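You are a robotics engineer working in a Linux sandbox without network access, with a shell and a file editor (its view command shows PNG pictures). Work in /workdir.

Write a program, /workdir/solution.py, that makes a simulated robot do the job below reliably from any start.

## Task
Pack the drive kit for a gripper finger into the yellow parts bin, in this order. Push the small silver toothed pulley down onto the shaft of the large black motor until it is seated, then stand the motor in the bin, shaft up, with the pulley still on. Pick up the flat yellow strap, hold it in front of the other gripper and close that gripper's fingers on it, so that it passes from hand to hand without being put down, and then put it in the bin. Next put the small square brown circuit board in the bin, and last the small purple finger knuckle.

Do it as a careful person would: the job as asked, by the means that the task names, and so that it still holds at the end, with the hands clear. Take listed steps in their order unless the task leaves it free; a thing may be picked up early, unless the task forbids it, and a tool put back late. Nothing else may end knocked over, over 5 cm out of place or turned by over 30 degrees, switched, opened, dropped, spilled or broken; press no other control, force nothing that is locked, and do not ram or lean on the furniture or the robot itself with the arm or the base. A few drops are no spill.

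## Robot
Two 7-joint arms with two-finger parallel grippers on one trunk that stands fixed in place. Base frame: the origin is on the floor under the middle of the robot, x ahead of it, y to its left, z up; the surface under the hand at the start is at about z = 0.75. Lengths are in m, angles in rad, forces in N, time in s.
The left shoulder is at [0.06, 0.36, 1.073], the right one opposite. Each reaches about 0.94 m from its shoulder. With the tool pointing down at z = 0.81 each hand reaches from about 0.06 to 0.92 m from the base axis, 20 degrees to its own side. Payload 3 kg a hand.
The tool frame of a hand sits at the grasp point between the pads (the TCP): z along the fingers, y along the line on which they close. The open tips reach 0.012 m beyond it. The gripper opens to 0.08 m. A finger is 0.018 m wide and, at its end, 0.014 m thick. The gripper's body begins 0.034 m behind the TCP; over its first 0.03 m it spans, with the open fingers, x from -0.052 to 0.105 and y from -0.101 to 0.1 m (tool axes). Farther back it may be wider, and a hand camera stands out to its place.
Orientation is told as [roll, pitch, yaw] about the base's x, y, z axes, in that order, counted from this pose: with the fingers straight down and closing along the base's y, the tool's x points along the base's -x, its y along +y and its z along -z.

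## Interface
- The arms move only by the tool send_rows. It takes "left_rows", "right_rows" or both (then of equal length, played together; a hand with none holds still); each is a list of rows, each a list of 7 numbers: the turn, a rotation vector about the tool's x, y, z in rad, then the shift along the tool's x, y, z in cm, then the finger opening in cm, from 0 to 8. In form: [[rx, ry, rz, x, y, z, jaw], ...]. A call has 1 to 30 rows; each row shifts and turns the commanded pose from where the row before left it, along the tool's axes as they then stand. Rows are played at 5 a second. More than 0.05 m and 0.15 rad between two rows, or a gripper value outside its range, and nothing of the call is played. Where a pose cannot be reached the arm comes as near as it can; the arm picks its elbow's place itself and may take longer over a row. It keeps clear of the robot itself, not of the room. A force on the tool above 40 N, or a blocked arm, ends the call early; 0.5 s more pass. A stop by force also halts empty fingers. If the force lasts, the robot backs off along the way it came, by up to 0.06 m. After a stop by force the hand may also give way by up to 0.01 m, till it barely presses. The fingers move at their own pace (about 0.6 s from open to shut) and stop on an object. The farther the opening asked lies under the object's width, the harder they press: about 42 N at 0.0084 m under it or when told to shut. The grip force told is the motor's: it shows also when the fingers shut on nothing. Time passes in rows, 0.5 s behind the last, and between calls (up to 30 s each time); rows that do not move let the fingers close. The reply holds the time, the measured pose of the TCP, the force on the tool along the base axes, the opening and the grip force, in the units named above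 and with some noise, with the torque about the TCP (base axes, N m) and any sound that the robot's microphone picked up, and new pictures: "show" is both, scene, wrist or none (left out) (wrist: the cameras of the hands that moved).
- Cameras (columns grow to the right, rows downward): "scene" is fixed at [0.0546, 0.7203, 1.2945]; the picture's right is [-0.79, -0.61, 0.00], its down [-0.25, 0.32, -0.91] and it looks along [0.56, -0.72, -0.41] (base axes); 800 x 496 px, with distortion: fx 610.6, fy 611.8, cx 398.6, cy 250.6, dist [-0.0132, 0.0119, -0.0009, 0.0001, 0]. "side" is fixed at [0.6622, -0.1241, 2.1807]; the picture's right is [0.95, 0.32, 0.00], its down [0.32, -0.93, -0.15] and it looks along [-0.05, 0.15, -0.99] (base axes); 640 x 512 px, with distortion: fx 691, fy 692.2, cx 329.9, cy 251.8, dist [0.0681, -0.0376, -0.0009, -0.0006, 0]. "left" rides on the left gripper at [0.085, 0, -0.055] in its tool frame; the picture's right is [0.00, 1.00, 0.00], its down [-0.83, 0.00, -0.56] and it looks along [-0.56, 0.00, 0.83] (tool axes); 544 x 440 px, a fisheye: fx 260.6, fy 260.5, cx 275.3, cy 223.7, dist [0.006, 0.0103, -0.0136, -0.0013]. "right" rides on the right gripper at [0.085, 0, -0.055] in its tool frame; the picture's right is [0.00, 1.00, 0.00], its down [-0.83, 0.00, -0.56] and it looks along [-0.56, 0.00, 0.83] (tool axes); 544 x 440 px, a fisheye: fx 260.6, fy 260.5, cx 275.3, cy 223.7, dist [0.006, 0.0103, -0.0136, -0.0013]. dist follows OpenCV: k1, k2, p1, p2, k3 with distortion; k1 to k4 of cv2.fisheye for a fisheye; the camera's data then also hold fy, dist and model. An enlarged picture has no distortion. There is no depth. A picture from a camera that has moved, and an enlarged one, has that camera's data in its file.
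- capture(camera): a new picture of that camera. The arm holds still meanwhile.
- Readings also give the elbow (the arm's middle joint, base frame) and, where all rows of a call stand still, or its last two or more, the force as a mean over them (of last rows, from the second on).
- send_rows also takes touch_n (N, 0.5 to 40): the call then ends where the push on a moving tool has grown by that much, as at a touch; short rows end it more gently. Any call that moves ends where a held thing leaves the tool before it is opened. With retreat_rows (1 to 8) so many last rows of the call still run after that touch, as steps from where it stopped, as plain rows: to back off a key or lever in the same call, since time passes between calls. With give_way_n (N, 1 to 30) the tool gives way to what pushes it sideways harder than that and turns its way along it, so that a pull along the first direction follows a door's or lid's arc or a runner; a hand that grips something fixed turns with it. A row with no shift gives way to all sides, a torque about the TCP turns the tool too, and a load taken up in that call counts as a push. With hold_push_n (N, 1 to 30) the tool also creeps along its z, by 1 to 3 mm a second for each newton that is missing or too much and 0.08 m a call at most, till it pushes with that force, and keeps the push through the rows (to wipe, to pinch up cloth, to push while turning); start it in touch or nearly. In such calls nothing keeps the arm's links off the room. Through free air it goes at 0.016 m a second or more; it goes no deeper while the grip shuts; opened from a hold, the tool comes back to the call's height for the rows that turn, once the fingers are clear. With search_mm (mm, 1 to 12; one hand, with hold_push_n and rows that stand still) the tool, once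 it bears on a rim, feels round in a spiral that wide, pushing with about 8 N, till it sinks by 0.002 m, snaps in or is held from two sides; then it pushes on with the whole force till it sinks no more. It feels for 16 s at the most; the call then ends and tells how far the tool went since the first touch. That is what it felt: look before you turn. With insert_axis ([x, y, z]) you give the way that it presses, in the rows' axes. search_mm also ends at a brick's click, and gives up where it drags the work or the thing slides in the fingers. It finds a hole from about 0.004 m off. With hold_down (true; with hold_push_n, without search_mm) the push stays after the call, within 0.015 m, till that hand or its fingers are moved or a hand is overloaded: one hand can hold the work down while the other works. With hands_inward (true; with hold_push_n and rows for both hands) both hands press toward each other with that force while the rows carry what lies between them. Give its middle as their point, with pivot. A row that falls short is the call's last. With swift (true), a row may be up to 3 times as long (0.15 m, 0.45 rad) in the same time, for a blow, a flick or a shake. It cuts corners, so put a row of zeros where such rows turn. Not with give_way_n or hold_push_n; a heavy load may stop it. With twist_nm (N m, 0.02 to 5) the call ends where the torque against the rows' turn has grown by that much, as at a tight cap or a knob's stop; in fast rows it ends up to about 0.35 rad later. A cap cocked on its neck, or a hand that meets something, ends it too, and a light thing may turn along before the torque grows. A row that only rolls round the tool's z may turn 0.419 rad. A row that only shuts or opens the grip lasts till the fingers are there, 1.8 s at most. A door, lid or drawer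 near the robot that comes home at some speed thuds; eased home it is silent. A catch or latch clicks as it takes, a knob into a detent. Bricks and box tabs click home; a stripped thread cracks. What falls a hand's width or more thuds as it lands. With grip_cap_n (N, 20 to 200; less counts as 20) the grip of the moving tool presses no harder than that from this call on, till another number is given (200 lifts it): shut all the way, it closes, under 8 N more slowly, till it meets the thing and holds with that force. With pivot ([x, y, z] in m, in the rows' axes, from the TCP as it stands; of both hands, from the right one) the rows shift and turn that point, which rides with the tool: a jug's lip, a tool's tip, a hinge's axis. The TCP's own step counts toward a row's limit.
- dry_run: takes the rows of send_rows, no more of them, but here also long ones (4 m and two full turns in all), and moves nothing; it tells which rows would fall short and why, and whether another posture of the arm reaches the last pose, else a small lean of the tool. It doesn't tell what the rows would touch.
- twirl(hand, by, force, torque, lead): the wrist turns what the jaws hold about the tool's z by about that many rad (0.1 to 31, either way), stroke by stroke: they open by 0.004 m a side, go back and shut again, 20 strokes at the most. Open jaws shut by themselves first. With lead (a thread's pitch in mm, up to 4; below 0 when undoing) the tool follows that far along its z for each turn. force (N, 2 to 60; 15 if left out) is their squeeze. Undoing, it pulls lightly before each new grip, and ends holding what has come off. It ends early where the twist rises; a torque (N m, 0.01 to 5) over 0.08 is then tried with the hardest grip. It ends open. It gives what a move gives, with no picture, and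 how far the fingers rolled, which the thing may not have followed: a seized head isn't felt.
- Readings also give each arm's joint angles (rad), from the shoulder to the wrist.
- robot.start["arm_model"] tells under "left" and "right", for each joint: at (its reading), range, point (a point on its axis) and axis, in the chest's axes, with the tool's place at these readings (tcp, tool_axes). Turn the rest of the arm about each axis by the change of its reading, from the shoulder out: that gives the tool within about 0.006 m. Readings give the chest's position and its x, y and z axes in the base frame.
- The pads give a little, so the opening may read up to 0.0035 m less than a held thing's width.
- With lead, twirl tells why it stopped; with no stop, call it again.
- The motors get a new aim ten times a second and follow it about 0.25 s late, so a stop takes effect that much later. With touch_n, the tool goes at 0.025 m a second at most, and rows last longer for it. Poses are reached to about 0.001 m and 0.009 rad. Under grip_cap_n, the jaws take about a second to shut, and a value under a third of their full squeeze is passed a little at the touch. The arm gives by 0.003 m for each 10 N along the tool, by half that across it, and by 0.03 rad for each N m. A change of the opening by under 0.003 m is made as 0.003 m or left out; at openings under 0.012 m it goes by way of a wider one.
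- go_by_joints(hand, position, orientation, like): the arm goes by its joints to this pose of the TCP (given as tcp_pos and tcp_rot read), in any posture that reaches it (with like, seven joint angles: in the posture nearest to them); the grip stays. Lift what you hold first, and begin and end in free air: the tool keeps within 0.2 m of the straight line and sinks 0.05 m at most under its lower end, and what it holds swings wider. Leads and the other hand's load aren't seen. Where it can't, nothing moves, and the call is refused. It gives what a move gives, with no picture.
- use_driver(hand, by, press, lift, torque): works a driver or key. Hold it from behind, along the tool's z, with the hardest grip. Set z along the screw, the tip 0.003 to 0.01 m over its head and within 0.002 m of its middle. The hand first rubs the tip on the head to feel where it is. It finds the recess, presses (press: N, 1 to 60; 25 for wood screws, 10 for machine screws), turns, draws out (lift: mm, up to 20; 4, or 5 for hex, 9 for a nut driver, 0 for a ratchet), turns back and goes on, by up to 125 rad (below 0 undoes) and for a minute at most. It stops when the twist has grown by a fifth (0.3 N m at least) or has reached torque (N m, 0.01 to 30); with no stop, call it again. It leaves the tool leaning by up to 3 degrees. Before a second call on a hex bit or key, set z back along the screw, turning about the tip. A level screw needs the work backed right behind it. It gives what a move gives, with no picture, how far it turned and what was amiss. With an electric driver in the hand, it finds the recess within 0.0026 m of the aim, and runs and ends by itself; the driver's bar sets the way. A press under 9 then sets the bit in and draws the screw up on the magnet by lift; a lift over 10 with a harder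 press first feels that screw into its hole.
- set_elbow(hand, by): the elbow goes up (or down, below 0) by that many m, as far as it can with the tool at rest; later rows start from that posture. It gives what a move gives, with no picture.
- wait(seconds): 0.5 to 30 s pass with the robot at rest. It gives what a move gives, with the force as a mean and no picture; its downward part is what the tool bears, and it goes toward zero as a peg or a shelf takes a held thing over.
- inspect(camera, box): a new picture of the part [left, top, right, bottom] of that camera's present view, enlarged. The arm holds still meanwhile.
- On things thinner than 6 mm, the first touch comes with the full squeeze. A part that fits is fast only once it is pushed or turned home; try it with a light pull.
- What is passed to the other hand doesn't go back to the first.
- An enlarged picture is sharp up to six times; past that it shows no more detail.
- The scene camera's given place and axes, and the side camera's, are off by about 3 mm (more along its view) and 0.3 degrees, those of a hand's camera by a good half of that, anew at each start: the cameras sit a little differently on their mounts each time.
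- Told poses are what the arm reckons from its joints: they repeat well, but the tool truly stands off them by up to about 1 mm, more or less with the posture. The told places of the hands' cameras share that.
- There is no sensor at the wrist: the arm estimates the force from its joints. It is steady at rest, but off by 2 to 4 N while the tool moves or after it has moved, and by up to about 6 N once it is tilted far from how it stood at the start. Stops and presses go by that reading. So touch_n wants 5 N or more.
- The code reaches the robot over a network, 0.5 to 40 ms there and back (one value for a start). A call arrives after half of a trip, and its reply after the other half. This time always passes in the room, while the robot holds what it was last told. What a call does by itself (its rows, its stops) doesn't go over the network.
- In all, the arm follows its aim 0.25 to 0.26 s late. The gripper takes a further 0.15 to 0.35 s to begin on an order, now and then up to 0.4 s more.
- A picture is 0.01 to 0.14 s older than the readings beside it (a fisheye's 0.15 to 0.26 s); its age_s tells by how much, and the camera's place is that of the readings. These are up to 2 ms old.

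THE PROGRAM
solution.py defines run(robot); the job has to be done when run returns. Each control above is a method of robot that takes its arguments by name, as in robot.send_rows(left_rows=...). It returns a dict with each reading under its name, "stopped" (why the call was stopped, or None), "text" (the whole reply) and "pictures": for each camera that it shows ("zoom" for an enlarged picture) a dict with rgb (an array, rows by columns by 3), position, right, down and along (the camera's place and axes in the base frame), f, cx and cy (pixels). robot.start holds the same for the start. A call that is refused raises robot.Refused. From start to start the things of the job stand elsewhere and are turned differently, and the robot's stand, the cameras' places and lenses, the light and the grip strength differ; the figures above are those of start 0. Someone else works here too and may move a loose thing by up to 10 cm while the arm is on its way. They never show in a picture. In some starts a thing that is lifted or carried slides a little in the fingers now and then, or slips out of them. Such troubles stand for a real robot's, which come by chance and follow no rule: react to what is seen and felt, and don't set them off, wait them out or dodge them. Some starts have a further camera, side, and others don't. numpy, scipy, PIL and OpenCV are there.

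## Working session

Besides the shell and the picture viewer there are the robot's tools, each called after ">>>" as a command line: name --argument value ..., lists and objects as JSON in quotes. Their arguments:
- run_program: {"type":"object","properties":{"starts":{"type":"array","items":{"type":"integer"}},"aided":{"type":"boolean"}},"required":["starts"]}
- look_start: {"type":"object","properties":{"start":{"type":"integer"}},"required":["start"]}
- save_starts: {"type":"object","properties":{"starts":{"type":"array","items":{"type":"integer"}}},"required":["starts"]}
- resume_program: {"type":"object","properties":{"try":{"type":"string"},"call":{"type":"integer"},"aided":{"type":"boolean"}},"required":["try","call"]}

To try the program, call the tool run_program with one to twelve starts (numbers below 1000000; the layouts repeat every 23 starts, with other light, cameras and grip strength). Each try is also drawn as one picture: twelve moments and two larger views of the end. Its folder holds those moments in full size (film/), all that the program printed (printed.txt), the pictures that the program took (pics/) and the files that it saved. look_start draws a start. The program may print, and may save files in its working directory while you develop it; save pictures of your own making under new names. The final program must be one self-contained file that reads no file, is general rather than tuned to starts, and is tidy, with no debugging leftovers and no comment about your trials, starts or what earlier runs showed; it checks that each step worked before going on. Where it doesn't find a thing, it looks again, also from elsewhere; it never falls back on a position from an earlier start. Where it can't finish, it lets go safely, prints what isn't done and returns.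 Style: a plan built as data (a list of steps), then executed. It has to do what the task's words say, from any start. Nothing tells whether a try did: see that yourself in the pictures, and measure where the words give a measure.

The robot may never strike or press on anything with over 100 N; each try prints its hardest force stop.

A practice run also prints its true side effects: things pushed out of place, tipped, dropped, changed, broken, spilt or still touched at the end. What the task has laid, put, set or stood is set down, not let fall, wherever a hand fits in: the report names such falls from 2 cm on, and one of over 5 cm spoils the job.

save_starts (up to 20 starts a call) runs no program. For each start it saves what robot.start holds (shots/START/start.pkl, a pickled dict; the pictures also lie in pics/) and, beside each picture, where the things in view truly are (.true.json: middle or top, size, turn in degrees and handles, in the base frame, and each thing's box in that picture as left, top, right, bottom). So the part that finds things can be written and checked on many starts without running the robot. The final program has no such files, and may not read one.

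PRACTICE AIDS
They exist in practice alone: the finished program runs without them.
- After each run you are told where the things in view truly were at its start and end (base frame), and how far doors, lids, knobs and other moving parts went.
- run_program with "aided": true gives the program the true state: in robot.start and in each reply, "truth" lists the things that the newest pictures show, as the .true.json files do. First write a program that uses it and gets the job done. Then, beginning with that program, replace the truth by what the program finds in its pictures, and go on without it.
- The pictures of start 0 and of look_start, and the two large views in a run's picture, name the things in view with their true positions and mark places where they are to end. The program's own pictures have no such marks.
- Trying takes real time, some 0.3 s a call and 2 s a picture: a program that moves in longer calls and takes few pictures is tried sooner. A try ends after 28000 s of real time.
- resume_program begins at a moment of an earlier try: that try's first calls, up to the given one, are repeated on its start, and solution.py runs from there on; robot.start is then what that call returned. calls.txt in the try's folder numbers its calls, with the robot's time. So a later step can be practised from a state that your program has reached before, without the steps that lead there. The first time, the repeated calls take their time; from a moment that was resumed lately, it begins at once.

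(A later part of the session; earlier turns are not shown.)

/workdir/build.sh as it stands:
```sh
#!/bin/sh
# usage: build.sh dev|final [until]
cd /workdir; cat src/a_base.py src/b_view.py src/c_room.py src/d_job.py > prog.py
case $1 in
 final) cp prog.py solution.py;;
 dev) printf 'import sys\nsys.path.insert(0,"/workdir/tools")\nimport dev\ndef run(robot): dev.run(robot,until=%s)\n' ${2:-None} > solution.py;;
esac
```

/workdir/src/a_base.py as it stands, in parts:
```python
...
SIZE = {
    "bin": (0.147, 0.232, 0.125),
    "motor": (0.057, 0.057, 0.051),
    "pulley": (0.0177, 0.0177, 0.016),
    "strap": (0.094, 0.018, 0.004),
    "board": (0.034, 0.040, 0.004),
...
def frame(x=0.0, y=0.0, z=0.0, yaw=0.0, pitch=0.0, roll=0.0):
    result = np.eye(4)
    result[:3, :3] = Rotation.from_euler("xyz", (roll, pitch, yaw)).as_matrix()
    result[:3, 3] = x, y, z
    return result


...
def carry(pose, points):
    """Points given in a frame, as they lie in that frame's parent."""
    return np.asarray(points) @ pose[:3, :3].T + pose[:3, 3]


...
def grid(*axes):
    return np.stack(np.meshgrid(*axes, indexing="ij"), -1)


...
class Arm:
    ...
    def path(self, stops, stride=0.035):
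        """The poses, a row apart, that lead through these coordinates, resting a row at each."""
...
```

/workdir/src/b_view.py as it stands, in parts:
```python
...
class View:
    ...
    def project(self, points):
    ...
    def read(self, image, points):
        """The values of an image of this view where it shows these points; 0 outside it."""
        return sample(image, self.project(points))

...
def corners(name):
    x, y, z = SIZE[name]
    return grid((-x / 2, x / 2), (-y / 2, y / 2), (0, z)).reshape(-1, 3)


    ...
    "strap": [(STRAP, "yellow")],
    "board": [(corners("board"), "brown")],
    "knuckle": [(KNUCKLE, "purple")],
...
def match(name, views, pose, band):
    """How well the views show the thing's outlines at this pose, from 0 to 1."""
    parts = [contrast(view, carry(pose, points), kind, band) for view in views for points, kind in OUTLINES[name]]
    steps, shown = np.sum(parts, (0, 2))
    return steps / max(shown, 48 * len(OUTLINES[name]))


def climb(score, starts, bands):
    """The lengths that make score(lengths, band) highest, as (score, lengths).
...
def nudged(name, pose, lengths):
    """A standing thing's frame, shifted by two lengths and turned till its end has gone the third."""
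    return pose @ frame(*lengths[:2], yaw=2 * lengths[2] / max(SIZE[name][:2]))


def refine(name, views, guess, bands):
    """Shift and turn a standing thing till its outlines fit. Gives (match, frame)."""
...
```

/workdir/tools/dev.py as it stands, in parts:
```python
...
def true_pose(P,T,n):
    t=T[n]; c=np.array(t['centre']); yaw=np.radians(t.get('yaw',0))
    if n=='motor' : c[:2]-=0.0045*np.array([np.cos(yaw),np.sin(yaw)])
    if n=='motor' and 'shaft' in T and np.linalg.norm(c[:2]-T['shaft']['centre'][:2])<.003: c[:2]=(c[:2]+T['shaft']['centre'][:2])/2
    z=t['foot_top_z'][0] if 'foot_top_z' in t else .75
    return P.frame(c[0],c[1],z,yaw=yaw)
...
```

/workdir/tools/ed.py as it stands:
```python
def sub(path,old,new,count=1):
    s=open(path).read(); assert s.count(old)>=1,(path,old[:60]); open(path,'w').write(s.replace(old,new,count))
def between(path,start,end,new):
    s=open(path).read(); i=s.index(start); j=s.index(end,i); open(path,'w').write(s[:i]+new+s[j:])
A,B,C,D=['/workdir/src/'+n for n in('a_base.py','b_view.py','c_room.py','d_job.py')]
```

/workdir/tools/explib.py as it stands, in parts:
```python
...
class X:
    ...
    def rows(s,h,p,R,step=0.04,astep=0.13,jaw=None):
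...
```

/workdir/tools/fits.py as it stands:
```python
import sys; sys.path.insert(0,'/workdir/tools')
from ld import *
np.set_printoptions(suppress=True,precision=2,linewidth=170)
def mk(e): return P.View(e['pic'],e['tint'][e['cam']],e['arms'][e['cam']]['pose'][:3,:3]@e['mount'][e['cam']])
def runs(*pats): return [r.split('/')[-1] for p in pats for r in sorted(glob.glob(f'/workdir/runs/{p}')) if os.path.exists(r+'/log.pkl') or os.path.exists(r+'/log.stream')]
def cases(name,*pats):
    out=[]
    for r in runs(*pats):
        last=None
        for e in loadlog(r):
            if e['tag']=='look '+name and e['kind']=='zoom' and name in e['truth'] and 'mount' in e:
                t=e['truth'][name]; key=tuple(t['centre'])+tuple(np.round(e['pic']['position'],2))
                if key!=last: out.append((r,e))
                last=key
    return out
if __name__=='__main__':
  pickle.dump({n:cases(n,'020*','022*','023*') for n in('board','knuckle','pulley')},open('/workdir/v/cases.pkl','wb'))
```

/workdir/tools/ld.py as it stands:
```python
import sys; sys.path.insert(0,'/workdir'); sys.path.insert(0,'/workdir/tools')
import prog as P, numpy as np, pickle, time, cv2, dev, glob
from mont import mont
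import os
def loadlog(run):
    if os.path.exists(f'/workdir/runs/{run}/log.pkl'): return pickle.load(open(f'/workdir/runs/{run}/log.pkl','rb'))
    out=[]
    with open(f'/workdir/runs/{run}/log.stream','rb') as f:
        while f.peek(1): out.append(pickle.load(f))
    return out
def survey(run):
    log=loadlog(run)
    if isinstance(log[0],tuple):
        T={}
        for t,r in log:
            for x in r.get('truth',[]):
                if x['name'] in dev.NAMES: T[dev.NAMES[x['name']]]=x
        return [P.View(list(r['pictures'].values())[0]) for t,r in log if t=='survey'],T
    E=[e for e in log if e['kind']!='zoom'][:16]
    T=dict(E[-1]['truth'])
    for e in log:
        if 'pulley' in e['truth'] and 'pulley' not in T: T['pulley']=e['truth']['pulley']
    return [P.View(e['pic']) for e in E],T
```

```bash
cd /workdir; cat > /tmp/a.py <<'E'
import sys; sys.path.insert(0,'/workdir/tools')
from fits import *
C=pickle.load(open('/workdir/v/cases.pkl','rb'))
def one(name,v,g,bands):
    f,b=P.climb(lambda l,band:P.match(name,[v],P.nudged(name,g,l),band),[(0,0,0)],bands); return f,P.nudged(name,g,b)
c=P.corners('board'); top3=np.clip(c,(-1,-1,.001),(1,1,.003))
V=[(r,e,mk(e)) for r,e in C['board']]
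for label,outl in (('brown',[(top3,'brown')]),('dark',[(top3,'dark')]),('none',[(top3,None)]),('br+dark',[(top3,'brown'),(top3,'dark')]),('full dark',[(c,'dark')]),('full br+dark',[(c,'brown'),(c,'dark')])):
  P.OUTLINES['board']=outl; rows=[]; bad=[]
  for r,e,v in V:
    T=dev.true_pose(P,e['truth'],'board'); T[2,3]=.75
    if np.abs(v.project(T[:3,3])/v.size-.5).max()>.25: continue
    row=[e['truth']['board'].get('tilt',0)>90]
    for q in (0,np.pi/2):
        f,p=one('board',v,T@P.frame(.002,-.001,yaw=q+.05),(.003,.0015,.0007)); row+=[f]
        if not q: err=np.linalg.norm((p-T)[:2,3])*1000
    rows.append(row+[err])
    if row[1]-row[2]<.08: bad.append((r[4:],e['n'],round(row[1],2),round(row[2],2)))
  R=np.array(rows,float)
  for fl in (0,1):
    S=R[R[:,0]==fl]; d=S[:,1]-S[:,2]; print(label,'flip',fl,len(S),'fit min',np.sort(S[:,1])[:3],'margin min',np.sort(d)[:3],'mean',d.mean().round(2),'err',S[:,3].mean().round(1),S[:,3].max().round(1))
  print('   ',[(a,b,float(c),float(d)) for a,b,c,d in bad[:4]])
E
OMP_NUM_THREADS=1 python /tmp/a.py
```

```text
brown flip 0 43 fit min [0.45 0.49 0.49] margin min [0.1  0.1  0.11] mean 0.27 err 1.4 3.5
brown flip 1 20 fit min [0.57 0.61 0.65] margin min [0.18 0.27 0.29] mean 0.33 err 1.9 5.5
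    []
dark flip 0 43 fit min [0.25 0.27 0.28] margin min [-0.02  0.03  0.04] mean 0.22 err 1.5 5.3
dark flip 1 20 fit min [0.41 0.49 0.5 ] margin min [0.13 0.15 0.15] mean 0.3 err 1.9 2.6
    [('start302', 196, 0.25, 0.27), ('start311', 153, 0.3, 0.23), ('start312', 180, 0.27, 0.2), ('start400', 387, 0.29, 0.26)]
none flip 0 43 fit min [0.51 0.52 0.54] margin min [0.02 0.1  0.11] mean 0.21 err 1.4 3.2
none flip 1 20 fit min [0.68 0.7  0.76] margin min [0.13 0.17 0.17] mean 0.22 err 1.7 2.5
    [('start302', 196, 0.55, 0.52)]
br+dark flip 0 43 fit min [0.44 0.45 0.46] margin min [0.08 0.12 0.13] mean 0.26 err 1.4 3.4
br+dark flip 1 20 fit min [0.55 0.57 0.57] margin min [0.27 0.33 0.35] mean 0.38 err 1.8 2.6
    [('start303', 194, 0.45, 0.37)]
full dark flip 0 43 fit min [0.34 0.42 0.43] margin min [-0.01  0.09  0.09] mean 0.22 err 1.3 5.5
full dark flip 1 20 fit min [0.35 0.38 0.38] margin min [-0.14 -0.12 -0.11] mean 0.01 err 2.1 3.2
    [('start18', 173, 0.34, 0.35), ('start303', 282, 0.42, 0.43), ('start303', 286, 0.38, 0.47), ('start303', 294, 0.38, 0.5)]
full br+dark flip 0 43 fit min [0.49 0.51 0.53] margin min [0.13 0.13 0.17] mean 0.26 err 1.3 3.9
full br+dark flip 1 20 fit min [0.46 0.47 0.47] margin min [0.04 0.06 0.06] mean 0.14 err 2.0 3.2
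    [('start402', 403, 0.53, 0.49), ('start402', 457, 0.53, 0.45), ('start402', 566, 0.52, 0.46), ('start402', 675, 0.52, 0.45)]
```

```bash
cd /workdir; cat > /tmp/e.py <<'E'
import sys; sys.path.insert(0,'/workdir/tools')
from ed import *
sub(B,'''    "board": [(corners("board"), "brown")],''','''    "board": [(np.clip(corners("board"), (-1, -1, 0.001), (1, 1, 0.003)), "brown")],''')
E
python /tmp/e.py; ./build.sh dev; cat > /tmp/a.py <<'E'
import sys; sys.path.insert(0,'/workdir/tools')
from fits import *
import collections
# every logged close look: fit at the fine and at the coarse band, from the middle of the picture
out=collections.defaultdict(list)
for r in runs('022*','023*'):
    seen=set()
    for e in loadlog(r):
        if e['tag'].startswith('look ') and e['kind']=='zoom':
            n=e['tag'][5:]; v=mk(e); z=.75+P.SIZE[n][2]/2; d=v.axes[2]; c=v.position+d*(z-v.position[2])/d[2]
            key=(n,*np.round(c[:2],2))
            if key in seen: continue
            seen.add(key); t=e['truth'].get(n); ok=t and np.linalg.norm(c[:2]-t['centre'][:2])<.015
            yaw=np.radians(t.get('yaw',0)) if t else 0
            f,p=P.refine(n,[v],P.frame(c[0],c[1],.75,yaw),(.003,.0015,.0007))
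            tilt=t.get('tilt',0) if t else 0
            out[n,'false' if not ok else 'side' if 45<tilt<135 else 'true'].append((f,P.match(n,[v],p,.002)))
for k,a in sorted(out.items()):
    a=np.array(a); print(k,len(a),'fine',np.sort(a[:,0])[[0,1%len(a),-1]],'coarse',np.sort(a[:,1])[[0,1%len(a),-1]])
E
OMP_NUM_THREADS=1 python /tmp/a.py; python - <<'E'
import sys; sys.path.insert(0,'/workdir/tools')
from fits import *
for e in loadlog('023_start306'):
    if e['n'] in(100,149): print(e['truth']['pulley'])
for r,n in (('023_start405',454),):
    e=[e for e in loadlog(r) if e['n']==n][0]; v=mk(e); p=dev.true_pose(P,e['truth'],'board'); pts=P.carry(p,P.grid(np.linspace(-.012,.012,9),np.linspace(-.012,.012,9),[.004]))
    print([np.percentile(v.read(i,pts),(10,50,90)) for i in (v.red,v.blue,v.light)])
    pts=P.carry(e['things']['bin'],P.grid(np.linspace(-.06,.06,30),np.linspace(0.03,.1,20),[.004])); print([np.percentile(v.read(i,pts),(1,50,99)) for i in (v.red,v.blue,v.light)])
E
```

```text
('board', 'false') 31 fine [0.   0.   0.61] coarse [0.   0.   0.82]
('board', 'true') 8 fine [0.09 0.27 0.59] coarse [0.11 0.26 0.79]
('knuckle', 'false') 25 fine [0.   0.   0.36] coarse [0.   0.   0.61]
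('motor', 'false') 68 fine [-0.    0.    0.86] coarse [-0.01  0.    0.93]
('motor', 'true') 18 fine [0.65 0.69 0.85] coarse [0.8  0.81 0.92]
('pulley', 'false') 28 fine [0.   0.   0.27] coarse [-0.01  0.    0.31]
('pulley', 'side') 3 fine [0.07 0.19 0.22] coarse [0.14 0.32 0.37]
('pulley', 'true') 1 fine [0.07 0.07 0.07] coarse [0.1 0.1 0.1]
('strap', 'false') 21 fine [0.   0.28 0.57] coarse [0.   0.51 0.86]
('strap', 'true') 9 fine [0.5  0.51 0.67] coarse [0.71 0.72 0.92]
{'name': 'toothed pulley', 'centre': [0.634, -0.069, 0.759], 'size': [0.018, 0.017, 0.016], 'yaw': 2.0, 'tilt': 90, 'foot_top_z': [0.747, 0.77]}
{'name': 'toothed pulley', 'centre': [0.634, -0.069, 0.759], 'size': [0.018, 0.017, 0.016], 'yaw': 2.0, 'tilt': 90, 'foot_top_z': [0.747, 0.77]}
[array([0.19, 0.2 , 0.22]), array([-0.7 , -0.59, -0.51]), array([-1.24, -1.09, -1.  ])]
[array([-0.05, -0.03, -0.01]), array([-0.82, -0.66, -0.48]), array([-0.52, -0.32, -0.21])]
```

```bash
cd /workdir && wc -l src/* tools/* && cat build.sh && cat src/a_base.py
```

```text
    305 src/a_base.py
    315 src/b_view.py
    363 src/c_room.py
    481 src/d_job.py
      0 tools/__pycache__
     17 tools/a1.py
     15 tools/a2.py
     23 tools/a3.py
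     19 tools/a4.py
     29 tools/c1.py
     38 tools/c2.py
     11 tools/clr.py
    115 tools/dev.py
     25 tools/e1.py
      5 tools/ed.py
     75 tools/explib.py
     11 tools/f1.py
     19 tools/f10.py
     13 tools/f11.py
     25 tools/f12.py
     36 tools/f13.py
     28 tools/f14.py
     28 tools/f2.py
     14 tools/f3.py
     10 tools/f4.py
     20 tools/f5.py
     17 tools/f6.py
     16 tools/f7.py
     41 tools/f8.py
     15 tools/f9.py
     44 tools/fit.py
     13 tools/fit2.py
     17 tools/fits.py
     11 tools/fl.py
     19 tools/g1.py
     20 tools/g2.py
     20 tools/g3.py
     14 tools/h1.py
     23 tools/ld.py
     12 tools/mem.py
     88 tools/mock.py
     16 tools/mont.py
     11 tools/mv.py
     17 tools/p1.py
     13 tools/p2.py
     13 tools/pick.py
     19 tools/redo.py
     10 tools/show.py
     14 tools/sl.py
     22 tools/summ.py
     35 tools/t1.py
     21 tools/t2.py
     18 tools/t3.py
     18 tools/t4.py
     12 tools/tr.py
   2649 totalwc: tools/__pycache__: Is a directory
```

```bash
cd /workdir && cat src/b_view.py
```

```text
# ---------------------------------------------------------------- pictures

FINGER_ROW = 285                # in a hand camera's whole picture, the fingers hide what is below this row
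BODY_EDGE = (0.02, 0, -0.032)   # in the tool's frame: past this edge the gripper's body hides a load


def ramp(value, zero, one):
    return np.clip((value - zero) / (one - zero), 0, 1)


class View:
    """A hand camera's picture, whole or enlarged, with its colours taken relative to the bench's."""

    def __init__(self, picture, tint=None, correction=(0, 0, 0)):
        self.position = np.add(picture["position"], correction)
        self.axes = np.array([picture["right"], picture["down"], picture["along"]])
        self.f = picture["f"]
        self.scale = np.array([picture["f"], picture.get("fy", picture["f"])])
        self.centre = np.array([picture["cx"], picture["cy"]])
        self.fisheye = picture["dist"] if picture.get("model") == "fisheye" else None
        self.size = np.array(picture["rgb"].shape[1::-1])
        self.limit = self.size - 1 if self.fisheye is None else np.array([self.size[0] - 1, FINGER_ROW])
        red, green, blue = np.log(cv2.GaussianBlur(picture["rgb"].astype(np.float32), (0, 0), 0.7) + 4).transpose(2, 0, 1)
        if tint is None:
            pixels = self.project(grid(np.arange(0.45, 0.85, 0.01), np.arange(-0.4, 0.4, 0.01), [TABLE]))
            u, v = pixels[self.shows(pixels)].astype(int).T
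            tint = np.median((red - green)[v, u]), np.median((blue - green)[v, u])
        self.tint = tint
        self.red, self.blue = red - green - tint[0], blue - green - tint[1]
        bench = (abs(self.red) < 0.05) & (abs(self.blue) < 0.12)
        self.light = green - np.median(green[bench] if bench.mean() > 0.05 else green)

    def project(self, points):
        x, y, z = np.moveaxis((points - self.position) @ self.axes.T, -1, 0)
        if self.fisheye is None:
            spread = 1 / np.maximum(z, 1e-4)
        else:
            radius = np.maximum(np.hypot(x, y), 1e-9)
            angle = np.arctan2(radius, z)
            spread = np.polyval([*self.fisheye[::-1], 1], np.minimum(angle, 1.3) ** 2) * angle / radius
        return self.centre + self.scale * np.stack([x * spread, y * spread], -1)

    def shows(self, pixels):
        """Whether these pixels lie in the picture, clear of the fingers."""
        return ((pixels >= 0) & (pixels <= self.limit)).all(-1)

    def read(self, image, points):
        """The values of an image of this view where it shows these points; 0 outside it."""
        return sample(image, self.project(points))

    @functools.lru_cache(maxsize=32)
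    def looks(self, kind):
        """How much each pixel has this kind of look, from 0 to 1 (but for "bright" and "dark")."""
        return LOOKS[kind](self.red, self.blue, self.light).astype(np.float32)


LOOKS = {
    "bench": lambda red, blue, light: ramp(abs(red), 0.11, 0.05) * ramp(abs(blue), 0.32, 0.18) * ramp(light, -0.9, -0.6),
    "shaded bench": lambda red, blue, light: ramp(abs(red), 0.15, 0.07) * ramp(abs(blue), 0.45, 0.25) * ramp(light, -1.3, -0.9),
    "yellow": lambda red, blue, light: ramp(blue, -0.15, -0.5) * ramp(abs(red), 0.25, 0.15) * ramp(light, -1.7, -1.2),
    "brown": lambda red, blue, light: ramp(red, 0.035, 0.095) * ramp(blue, 0.25, 0.1) * ramp(blue, -0.6, -0.4),
    "purple": lambda red, blue, light: ramp(blue, 0.1, 0.45) * ramp(red + 0.2 * blue, -0.1, 0.0),
    "grey": lambda red, blue, light: ramp(red, -0.05, -0.19) * ramp(blue, -0.05, 0.1),
    "silver": lambda red, blue, light: ramp(red, -0.05, -0.19) * ramp(blue, -0.05, 0.1) * ramp(light, -1.0, -0.6),
    "bright": lambda red, blue, light: light / 0.6,
    "dark": lambda red, blue, light: -light / 0.6,
}


def sample(image, pixels):
    """An image's values at these pixels; 0 outside it."""
    return ndimage.map_coordinates(image, np.moveaxis(pixels[..., ::-1], -1, 0), order=1)


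def bench_extent(views):
    """The near and far corners (x, y) of the bench's top."""
    spots = grid(np.arange(0.1, 1.4, 0.01), np.arange(-1.2, 1.2, 0.01), [TABLE])[:, :, 0]
    votes = sum(view.read(view.looks("bench"), spots) for view in views) > len(views) / 4
    labels, _ = ndimage.label(ndimage.binary_opening(votes, np.ones((5, 5))))
    top = spots[labels == np.bincount(labels[labels > 0]).argmax()][:, :2]
    return top.min(0) + 0.01, top.max(0) - 0.01


# ---------------------------------------------------------------- finding things

def circle(radius, z, x=0.0):
    angles = np.arange(32) * np.pi / 16
    return np.column_stack([x + radius * np.cos(angles), radius * np.sin(angles), np.full(32, z)])


def corners(name):
    x, y, z = SIZE[name]
    return grid((-x / 2, x / 2), (-y / 2, y / 2), (0, z)).reshape(-1, 3)


MOTOR_PLATE = np.array([(sx * a, sy * b, PLATE_TOP) for sx in (-1, 1) for sy in (-1, 1)
                        for a, b in ((0.0277, 0.0195), (0.0195, 0.0277))])
PULLEY_TOP, PULLEY_BORE = circle(0.0087, 0.016), circle(0.004, 0.016)
STRAP = np.vstack([circle(0.004, z, x) + (0, y, 0) for x in (-0.043, 0.043) for y in (-0.0047, 0.0047) for z in (0, 0.004)])
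KNUCKLE = np.vstack([circle(0.007, z, x) for x in (-0.009, 0.009) for z in (0, 0.012)])

# The outlines by which a thing is measured on the bench: points whose hull shows in a picture, and the look inside it.
OUTLINES = {
    "bin": [(corners("bin"), "yellow")],
    "motor": [(MOTOR_PLATE, "grey"), (circle(BOSS_RADIUS, BOSS_TOP), "bright")],
    "pulley": [(PULLEY_TOP, "silver"), (PULLEY_BORE, "dark")],
    "strap": [(STRAP, "yellow")],
    "board": [(np.clip(corners("board"), (-1, -1, 0.001), (1, 1, 0.003)), "brown")],
    "knuckle": [(KNUCKLE, "purple")],
}
# The edges by which it is measured between the fingers, whatever lies behind it.
EDGES = {
    "pulley": [PULLEY_TOP, PULLEY_BORE, np.vstack([PULLEY_TOP, circle(0.0087, 0)])],
    "strap": [STRAP, STRAP, *[circle(0.0023, 0.004, x) for x in (-0.039, -0.0234, 0.0234, 0.039)]],
    "board": [np.maximum(corners("board"), (-1, -1, 0.0022))],
    "knuckle": [KNUCKLE, *[circle(0.0036, 0.012, x) for x in (-0.009, 0.009)]],
}
SYMMETRY = {"bin": 2, "motor": 4, "pulley": 36, "strap": 2, "board": 2, "knuckle": 2}


def spot(name, views, low, high, floor=TABLE):
    """Candidates for a thing between two corners (x, y), best first, as (score, frame).

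    The views are laid over each other as seen from straight above, at the height of the thing's
    top; a candidate is where its shape has its colour within and bare bench round about.
    """
    points, kind = OUTLINES[name][0]
    cell = 0.004 if name == "bin" else 0.002
    height = BIN_FRONT - 0.01 if name == "bin" else points[:, 2].max()
    spots = grid(np.arange(low[0], high[0], cell), np.arange(low[1], high[1], cell), [floor + height])[:, :, 0]
    count, own, around = np.zeros((3, *spots.shape[:2]), np.float32)
    for view in views:
        pixels = view.project(spots)
        shown = view.shows(pixels)
        count += shown
        own += shown * sample(view.looks(kind), pixels)
        around += shown * sample(view.looks("shaded bench"), pixels)
    own, around = (own, around) / np.maximum(count, min(3, len(views)))
    if name == "bin":
        own = ramp(own, 0.65, 0.9)  # its tall walls overlap only where it truly stands
    half = int(np.linalg.norm(points[:, :2], axis=1).max() / cell) + 9
    yaws = np.arange(0, 2 * np.pi / SYMMETRY[name] - 1e-6, np.pi / 18)
    scores = []
    for yaw in yaws:
        shape = np.zeros((2 * half + 1, 2 * half + 1), np.uint8)
        hull = cv2.convexHull((carry(frame(yaw=yaw), points)[:, 1::-1] / cell + half).round().astype(np.int32))
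        outside = ndimage.distance_transform_edt(cv2.fillConvexPoly(shape, hull, 1) == 0)
        ring = (outside > 2) & (outside < 7)
        inner, ring_own, ring_bare = [cv2.filter2D(image, -1, mask / np.float32(mask.sum()), borderType=cv2.BORDER_CONSTANT)
                                      for image, mask in ((own, shape), (own, ring), (around, ring))]
        scores.append((inner - ring_own) * (0.3 + 0.7 * ring_bare))
    best = np.max(scores, 0)
    peaks = np.argwhere((best == ndimage.maximum_filter(best, half)) & (best > 0.08))
    found = [(best[i, j], frame(*spots[i, j, :2], floor, yaws[np.argmax(np.array(scores)[:, i, j])])) for i, j in peaks]
    return sorted(found, key=lambda candidate: -candidate[0])[:4]


def contrast(view, points, kind, band):
    """How clearly a view shows the hull of these points as an edge, judged over a band that wide.

    The inside should have this kind of look; without a kind, any change of colour counts.
    """
    hull = cv2.convexHull(view.project(points).astype(np.float32))[:, 0].astype(float)
    sides = np.roll(hull, -1, 0) - hull
    lengths = np.linalg.norm(sides, axis=1) + 1e-9
    along = (np.arange(96) + 0.5) / 96 * lengths.sum()
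    side = np.searchsorted(np.cumsum(lengths), along)
    direction = sides[side] / lengths[side, None]
    edge = hull[side] + direction * (along - (np.cumsum(lengths) - lengths)[side])[:, None]
    reach = max(1.5, band * view.f / np.linalg.norm(points.mean(0) - view.position))
    outward = direction[:, ::-1] * (1, -1) * reach * np.array([0.2, 0.6, 1.0])[:, None, None]
    images = [view.looks(kind)] if kind else [view.light, view.red, view.blue]
    steps = np.array([(sample(image, edge - outward) - sample(image, edge + outward)).mean(0) for image in images])
    step = steps[0] if kind else np.tanh(np.linalg.norm(steps.T * (2, 4, 3), axis=1))
    shown = view.shows(edge - outward[-1]) & view.shows(edge + outward[-1])
    return np.clip(step, -1, 1) * shown, shown


def match(name, views, pose, band):
    """How well the views show the thing's outlines at this pose, from 0 to 1."""
    parts = [contrast(view, carry(pose, points), kind, band) for view in views for points, kind in OUTLINES[name]]
    steps, shown = np.sum(parts, (0, 2))
    return steps / max(shown, 48 * len(OUTLINES[name]))


def climb(score, starts, bands):
    """The lengths that make score(lengths, band) highest, as (score, lengths).

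    They are sought from the best few starts, and from the coarse bands to the fine.
    """
    results = []
    for best in sorted(np.array(starts, float), key=lambda start: score(start, bands[0]))[-3:]:
        for band in bands:
            result = optimize.minimize(lambda lengths: -score(lengths, band), best, method="Nelder-Mead",
                                       options={"initial_simplex": best + band * np.eye(len(best) + 1, len(best), -1),
                                                "xatol": band / 20, "fatol": 1e-3})
            best = result.x
        results.append((-result.fun, best))
    return max(results, key=lambda result: result[0])


def nudged(name, pose, lengths):
    """A standing thing's frame, shifted by two lengths and turned till its end has gone the third."""
    return pose @ frame(*lengths[:2], yaw=2 * lengths[2] / max(SIZE[name][:2]))


def refine(name, views, guess, bands):
    """Shift and turn a standing thing till its outlines fit. Gives (match, frame)."""
    starts = [(0, 0, 0)]
    if name == "board":  # so nearly square that the guess may be a quarter turn off
        starts.append((0, 0, np.pi / 4 * SIZE[name][1]))
    fit, best = climb(lambda lengths, band: match(name, views, nudged(name, guess, lengths), band), starts, bands)
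    return fit, nudged(name, guess, best)


def refine_held(view, pose, load):
    """A load's frame in the tool's, as the hand's own camera shows it. Gives (match, frame)."""
    name, held = load
    lever = max(0.02, SIZE[name][0] / 2)
    view.limit[1] = min(view.limit[1], view.project(carry(pose, BODY_EDGE))[1])

    def slid(lengths):
        return about((0, 0, 0.008), frame(*lengths[:3], *lengths[3:] / lever)) @ held

    def score(lengths, band):
        parts = [contrast(view, carry(pose @ slid(lengths), points), None, band) for points in EDGES[name]]
        steps, shown = np.mean(parts, (0, 2))
        return steps / max(shown, 0.5) - 2000 * np.square(lengths[[0, 1, 3]]).sum()

    swings = int(0.17 * lever / 0.0015)
    starts = grid((-0.002, 0, 0.002), [0], np.arange(-2, 5) * 0.0015, [0], np.arange(-swings, swings + 1) * 0.0015)
    fit, best = climb(score, starts.reshape(-1, 5), (0.0016, 0.0008, 0.0004))
    return fit, slid(best)


# The outline that a finger's dark pad shows to the hand's camera, with the jaws wide open.
PAD = np.array([(6.6, 40, 11.4), (6.6, 50.4, 11.1), (6.6, 50.9, -2.9), (-10.8, 49.6, -4.1), (-10.8, 41.4, -3.5),
                (-6.6, 40.6, -6.2), (-6.6, 40.2, 11.2)]) / 1000


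def mount_error(view, pose):
    """How far a camera truly sits from its told place, in the tool's axes, judged by the open fingers."""
    view = copy.copy(view)
    view.limit = view.size - 1
    return climb(lambda error, band: sum(contrast(view, carry(pose, pad - error), "dark", band)[0].mean()
                                         for pad in (PAD, PAD * (1, -1, 1))), [(0, 0, 0)], (0.003, 0.001))[1]


def face_bin(views, pose):
    """Turn a bin's frame so that -y is its open end, where the views see past the low wall."""
    gap = grid(np.linspace(-0.045, 0.045, 7), [-0.114], np.linspace(BIN_FRONT + 0.02, 0.115, 3)).reshape(-1, 3)

    def openness(candidate):
        pixels = [view.project(carry(candidate, gap)) for view in views]
        return sum((view.shows(px) * (1 - sample(view.looks("yellow"), px))).sum() for view, px in zip(views, pixels))

    return max(pose, pose @ frame(yaw=np.pi), key=openness)


def find(name, views):
    """The frame of a thing on the bench as the survey's views show it, or None."""
    found = []
    for score, guess in spot(name, views, (0.3, -0.6), (0.95, 0.62)):
        fit, pose = refine(name, views, guess, (0.008, 0.003) if name == "bin" else (0.003,))
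        found.append((score + fit, face_bin(views, pose) if name == "bin" else pose))
    score, pose = max(found, key=lambda candidate: candidate[0], default=(0, None))
    return pose if score > 0.5 else None


def bin_stays(view, pose):
    """Whether the yellow in a view still has the outline that the bin would have at this pose."""
    ground = carry(pose, grid(*[np.arange(-0.36, 0.36, 0.005)] * 2, [0.0])).reshape(-1, 3)
    ground = ground[view.shows(view.project(ground))]
    yellow, bench = [view.read(view.looks(kind), ground) for kind in ("yellow", "bench")]
    solids = np.array([*BOXES["bin"], ((-0.074, -0.117, 0), (0.074, 0.117, BIN_FRONT))])

    def misfit(lengths):
        local = inverse(nudged("bin", pose, lengths))
        eye = carry(local, view.position)
        spans = np.sort((solids - eye)[..., None] / (carry(local, ground) - eye).T, 1)
        hidden = (spans[:, 0].max(1) < spans[:, 1].min(1)).any(0)
        return np.where(hidden, bench, yellow).sum() / max(yellow.sum(), 1)

    if misfit((0, 0, 0)) < 0.085:
        return True
    fit, best = climb(lambda lengths, _: -misfit(lengths), [(0, 0, 0)], (0.015,))
    return fit > -0.25 and np.linalg.norm(best) < 0.01


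def shows_pulley_on(view, motor):
    """Whether a close view shows the pulley's top round the end of the motor's shaft."""
    def score(shift, band):
        return contrast(view, carry(motor @ frame(*shift, SEAT), PULLEY_TOP), None, band)[0].mean()

    fit, shift = climb(score, [(0, 0)], (0.001, 0.0005))
    return fit > 0.42 and np.linalg.norm(shift) < 0.0025


def shows_strap_at(view, pose):
    """Whether a close view shows the strap, which is darker than the bin's floor, at about this pose."""
    def score(lengths, band):
        return np.tanh(6 * contrast(view, carry(nudged("strap", pose, lengths), STRAP), "dark", band)[0]).mean()

    starts = grid(np.linspace(-0.015, 0.015, 5), np.linspace(-0.021, 0.021, 15), np.linspace(-0.012, 0.012, 7))
    return climb(score, starts.reshape(-1, 3), (0.003, 0.0015))[0] > 0.6


def shows_colour_in(view, pose, name):
    """Whether a good share of a thing's colour shows on the floor of the bin at this pose."""
    cell = 0.002
    floor = carry(pose, grid(np.arange(-0.068, 0.069, cell), np.arange(-0.108, 0.109, cell), [2 * BIN_FLOOR]))
    area = (view.read(view.looks(OUTLINES[name][0][1]), floor) * view.shows(view.project(floor))).sum() * cell ** 2
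    return area > 0.25 * SIZE[name][0] * SIZE[name][1]
```

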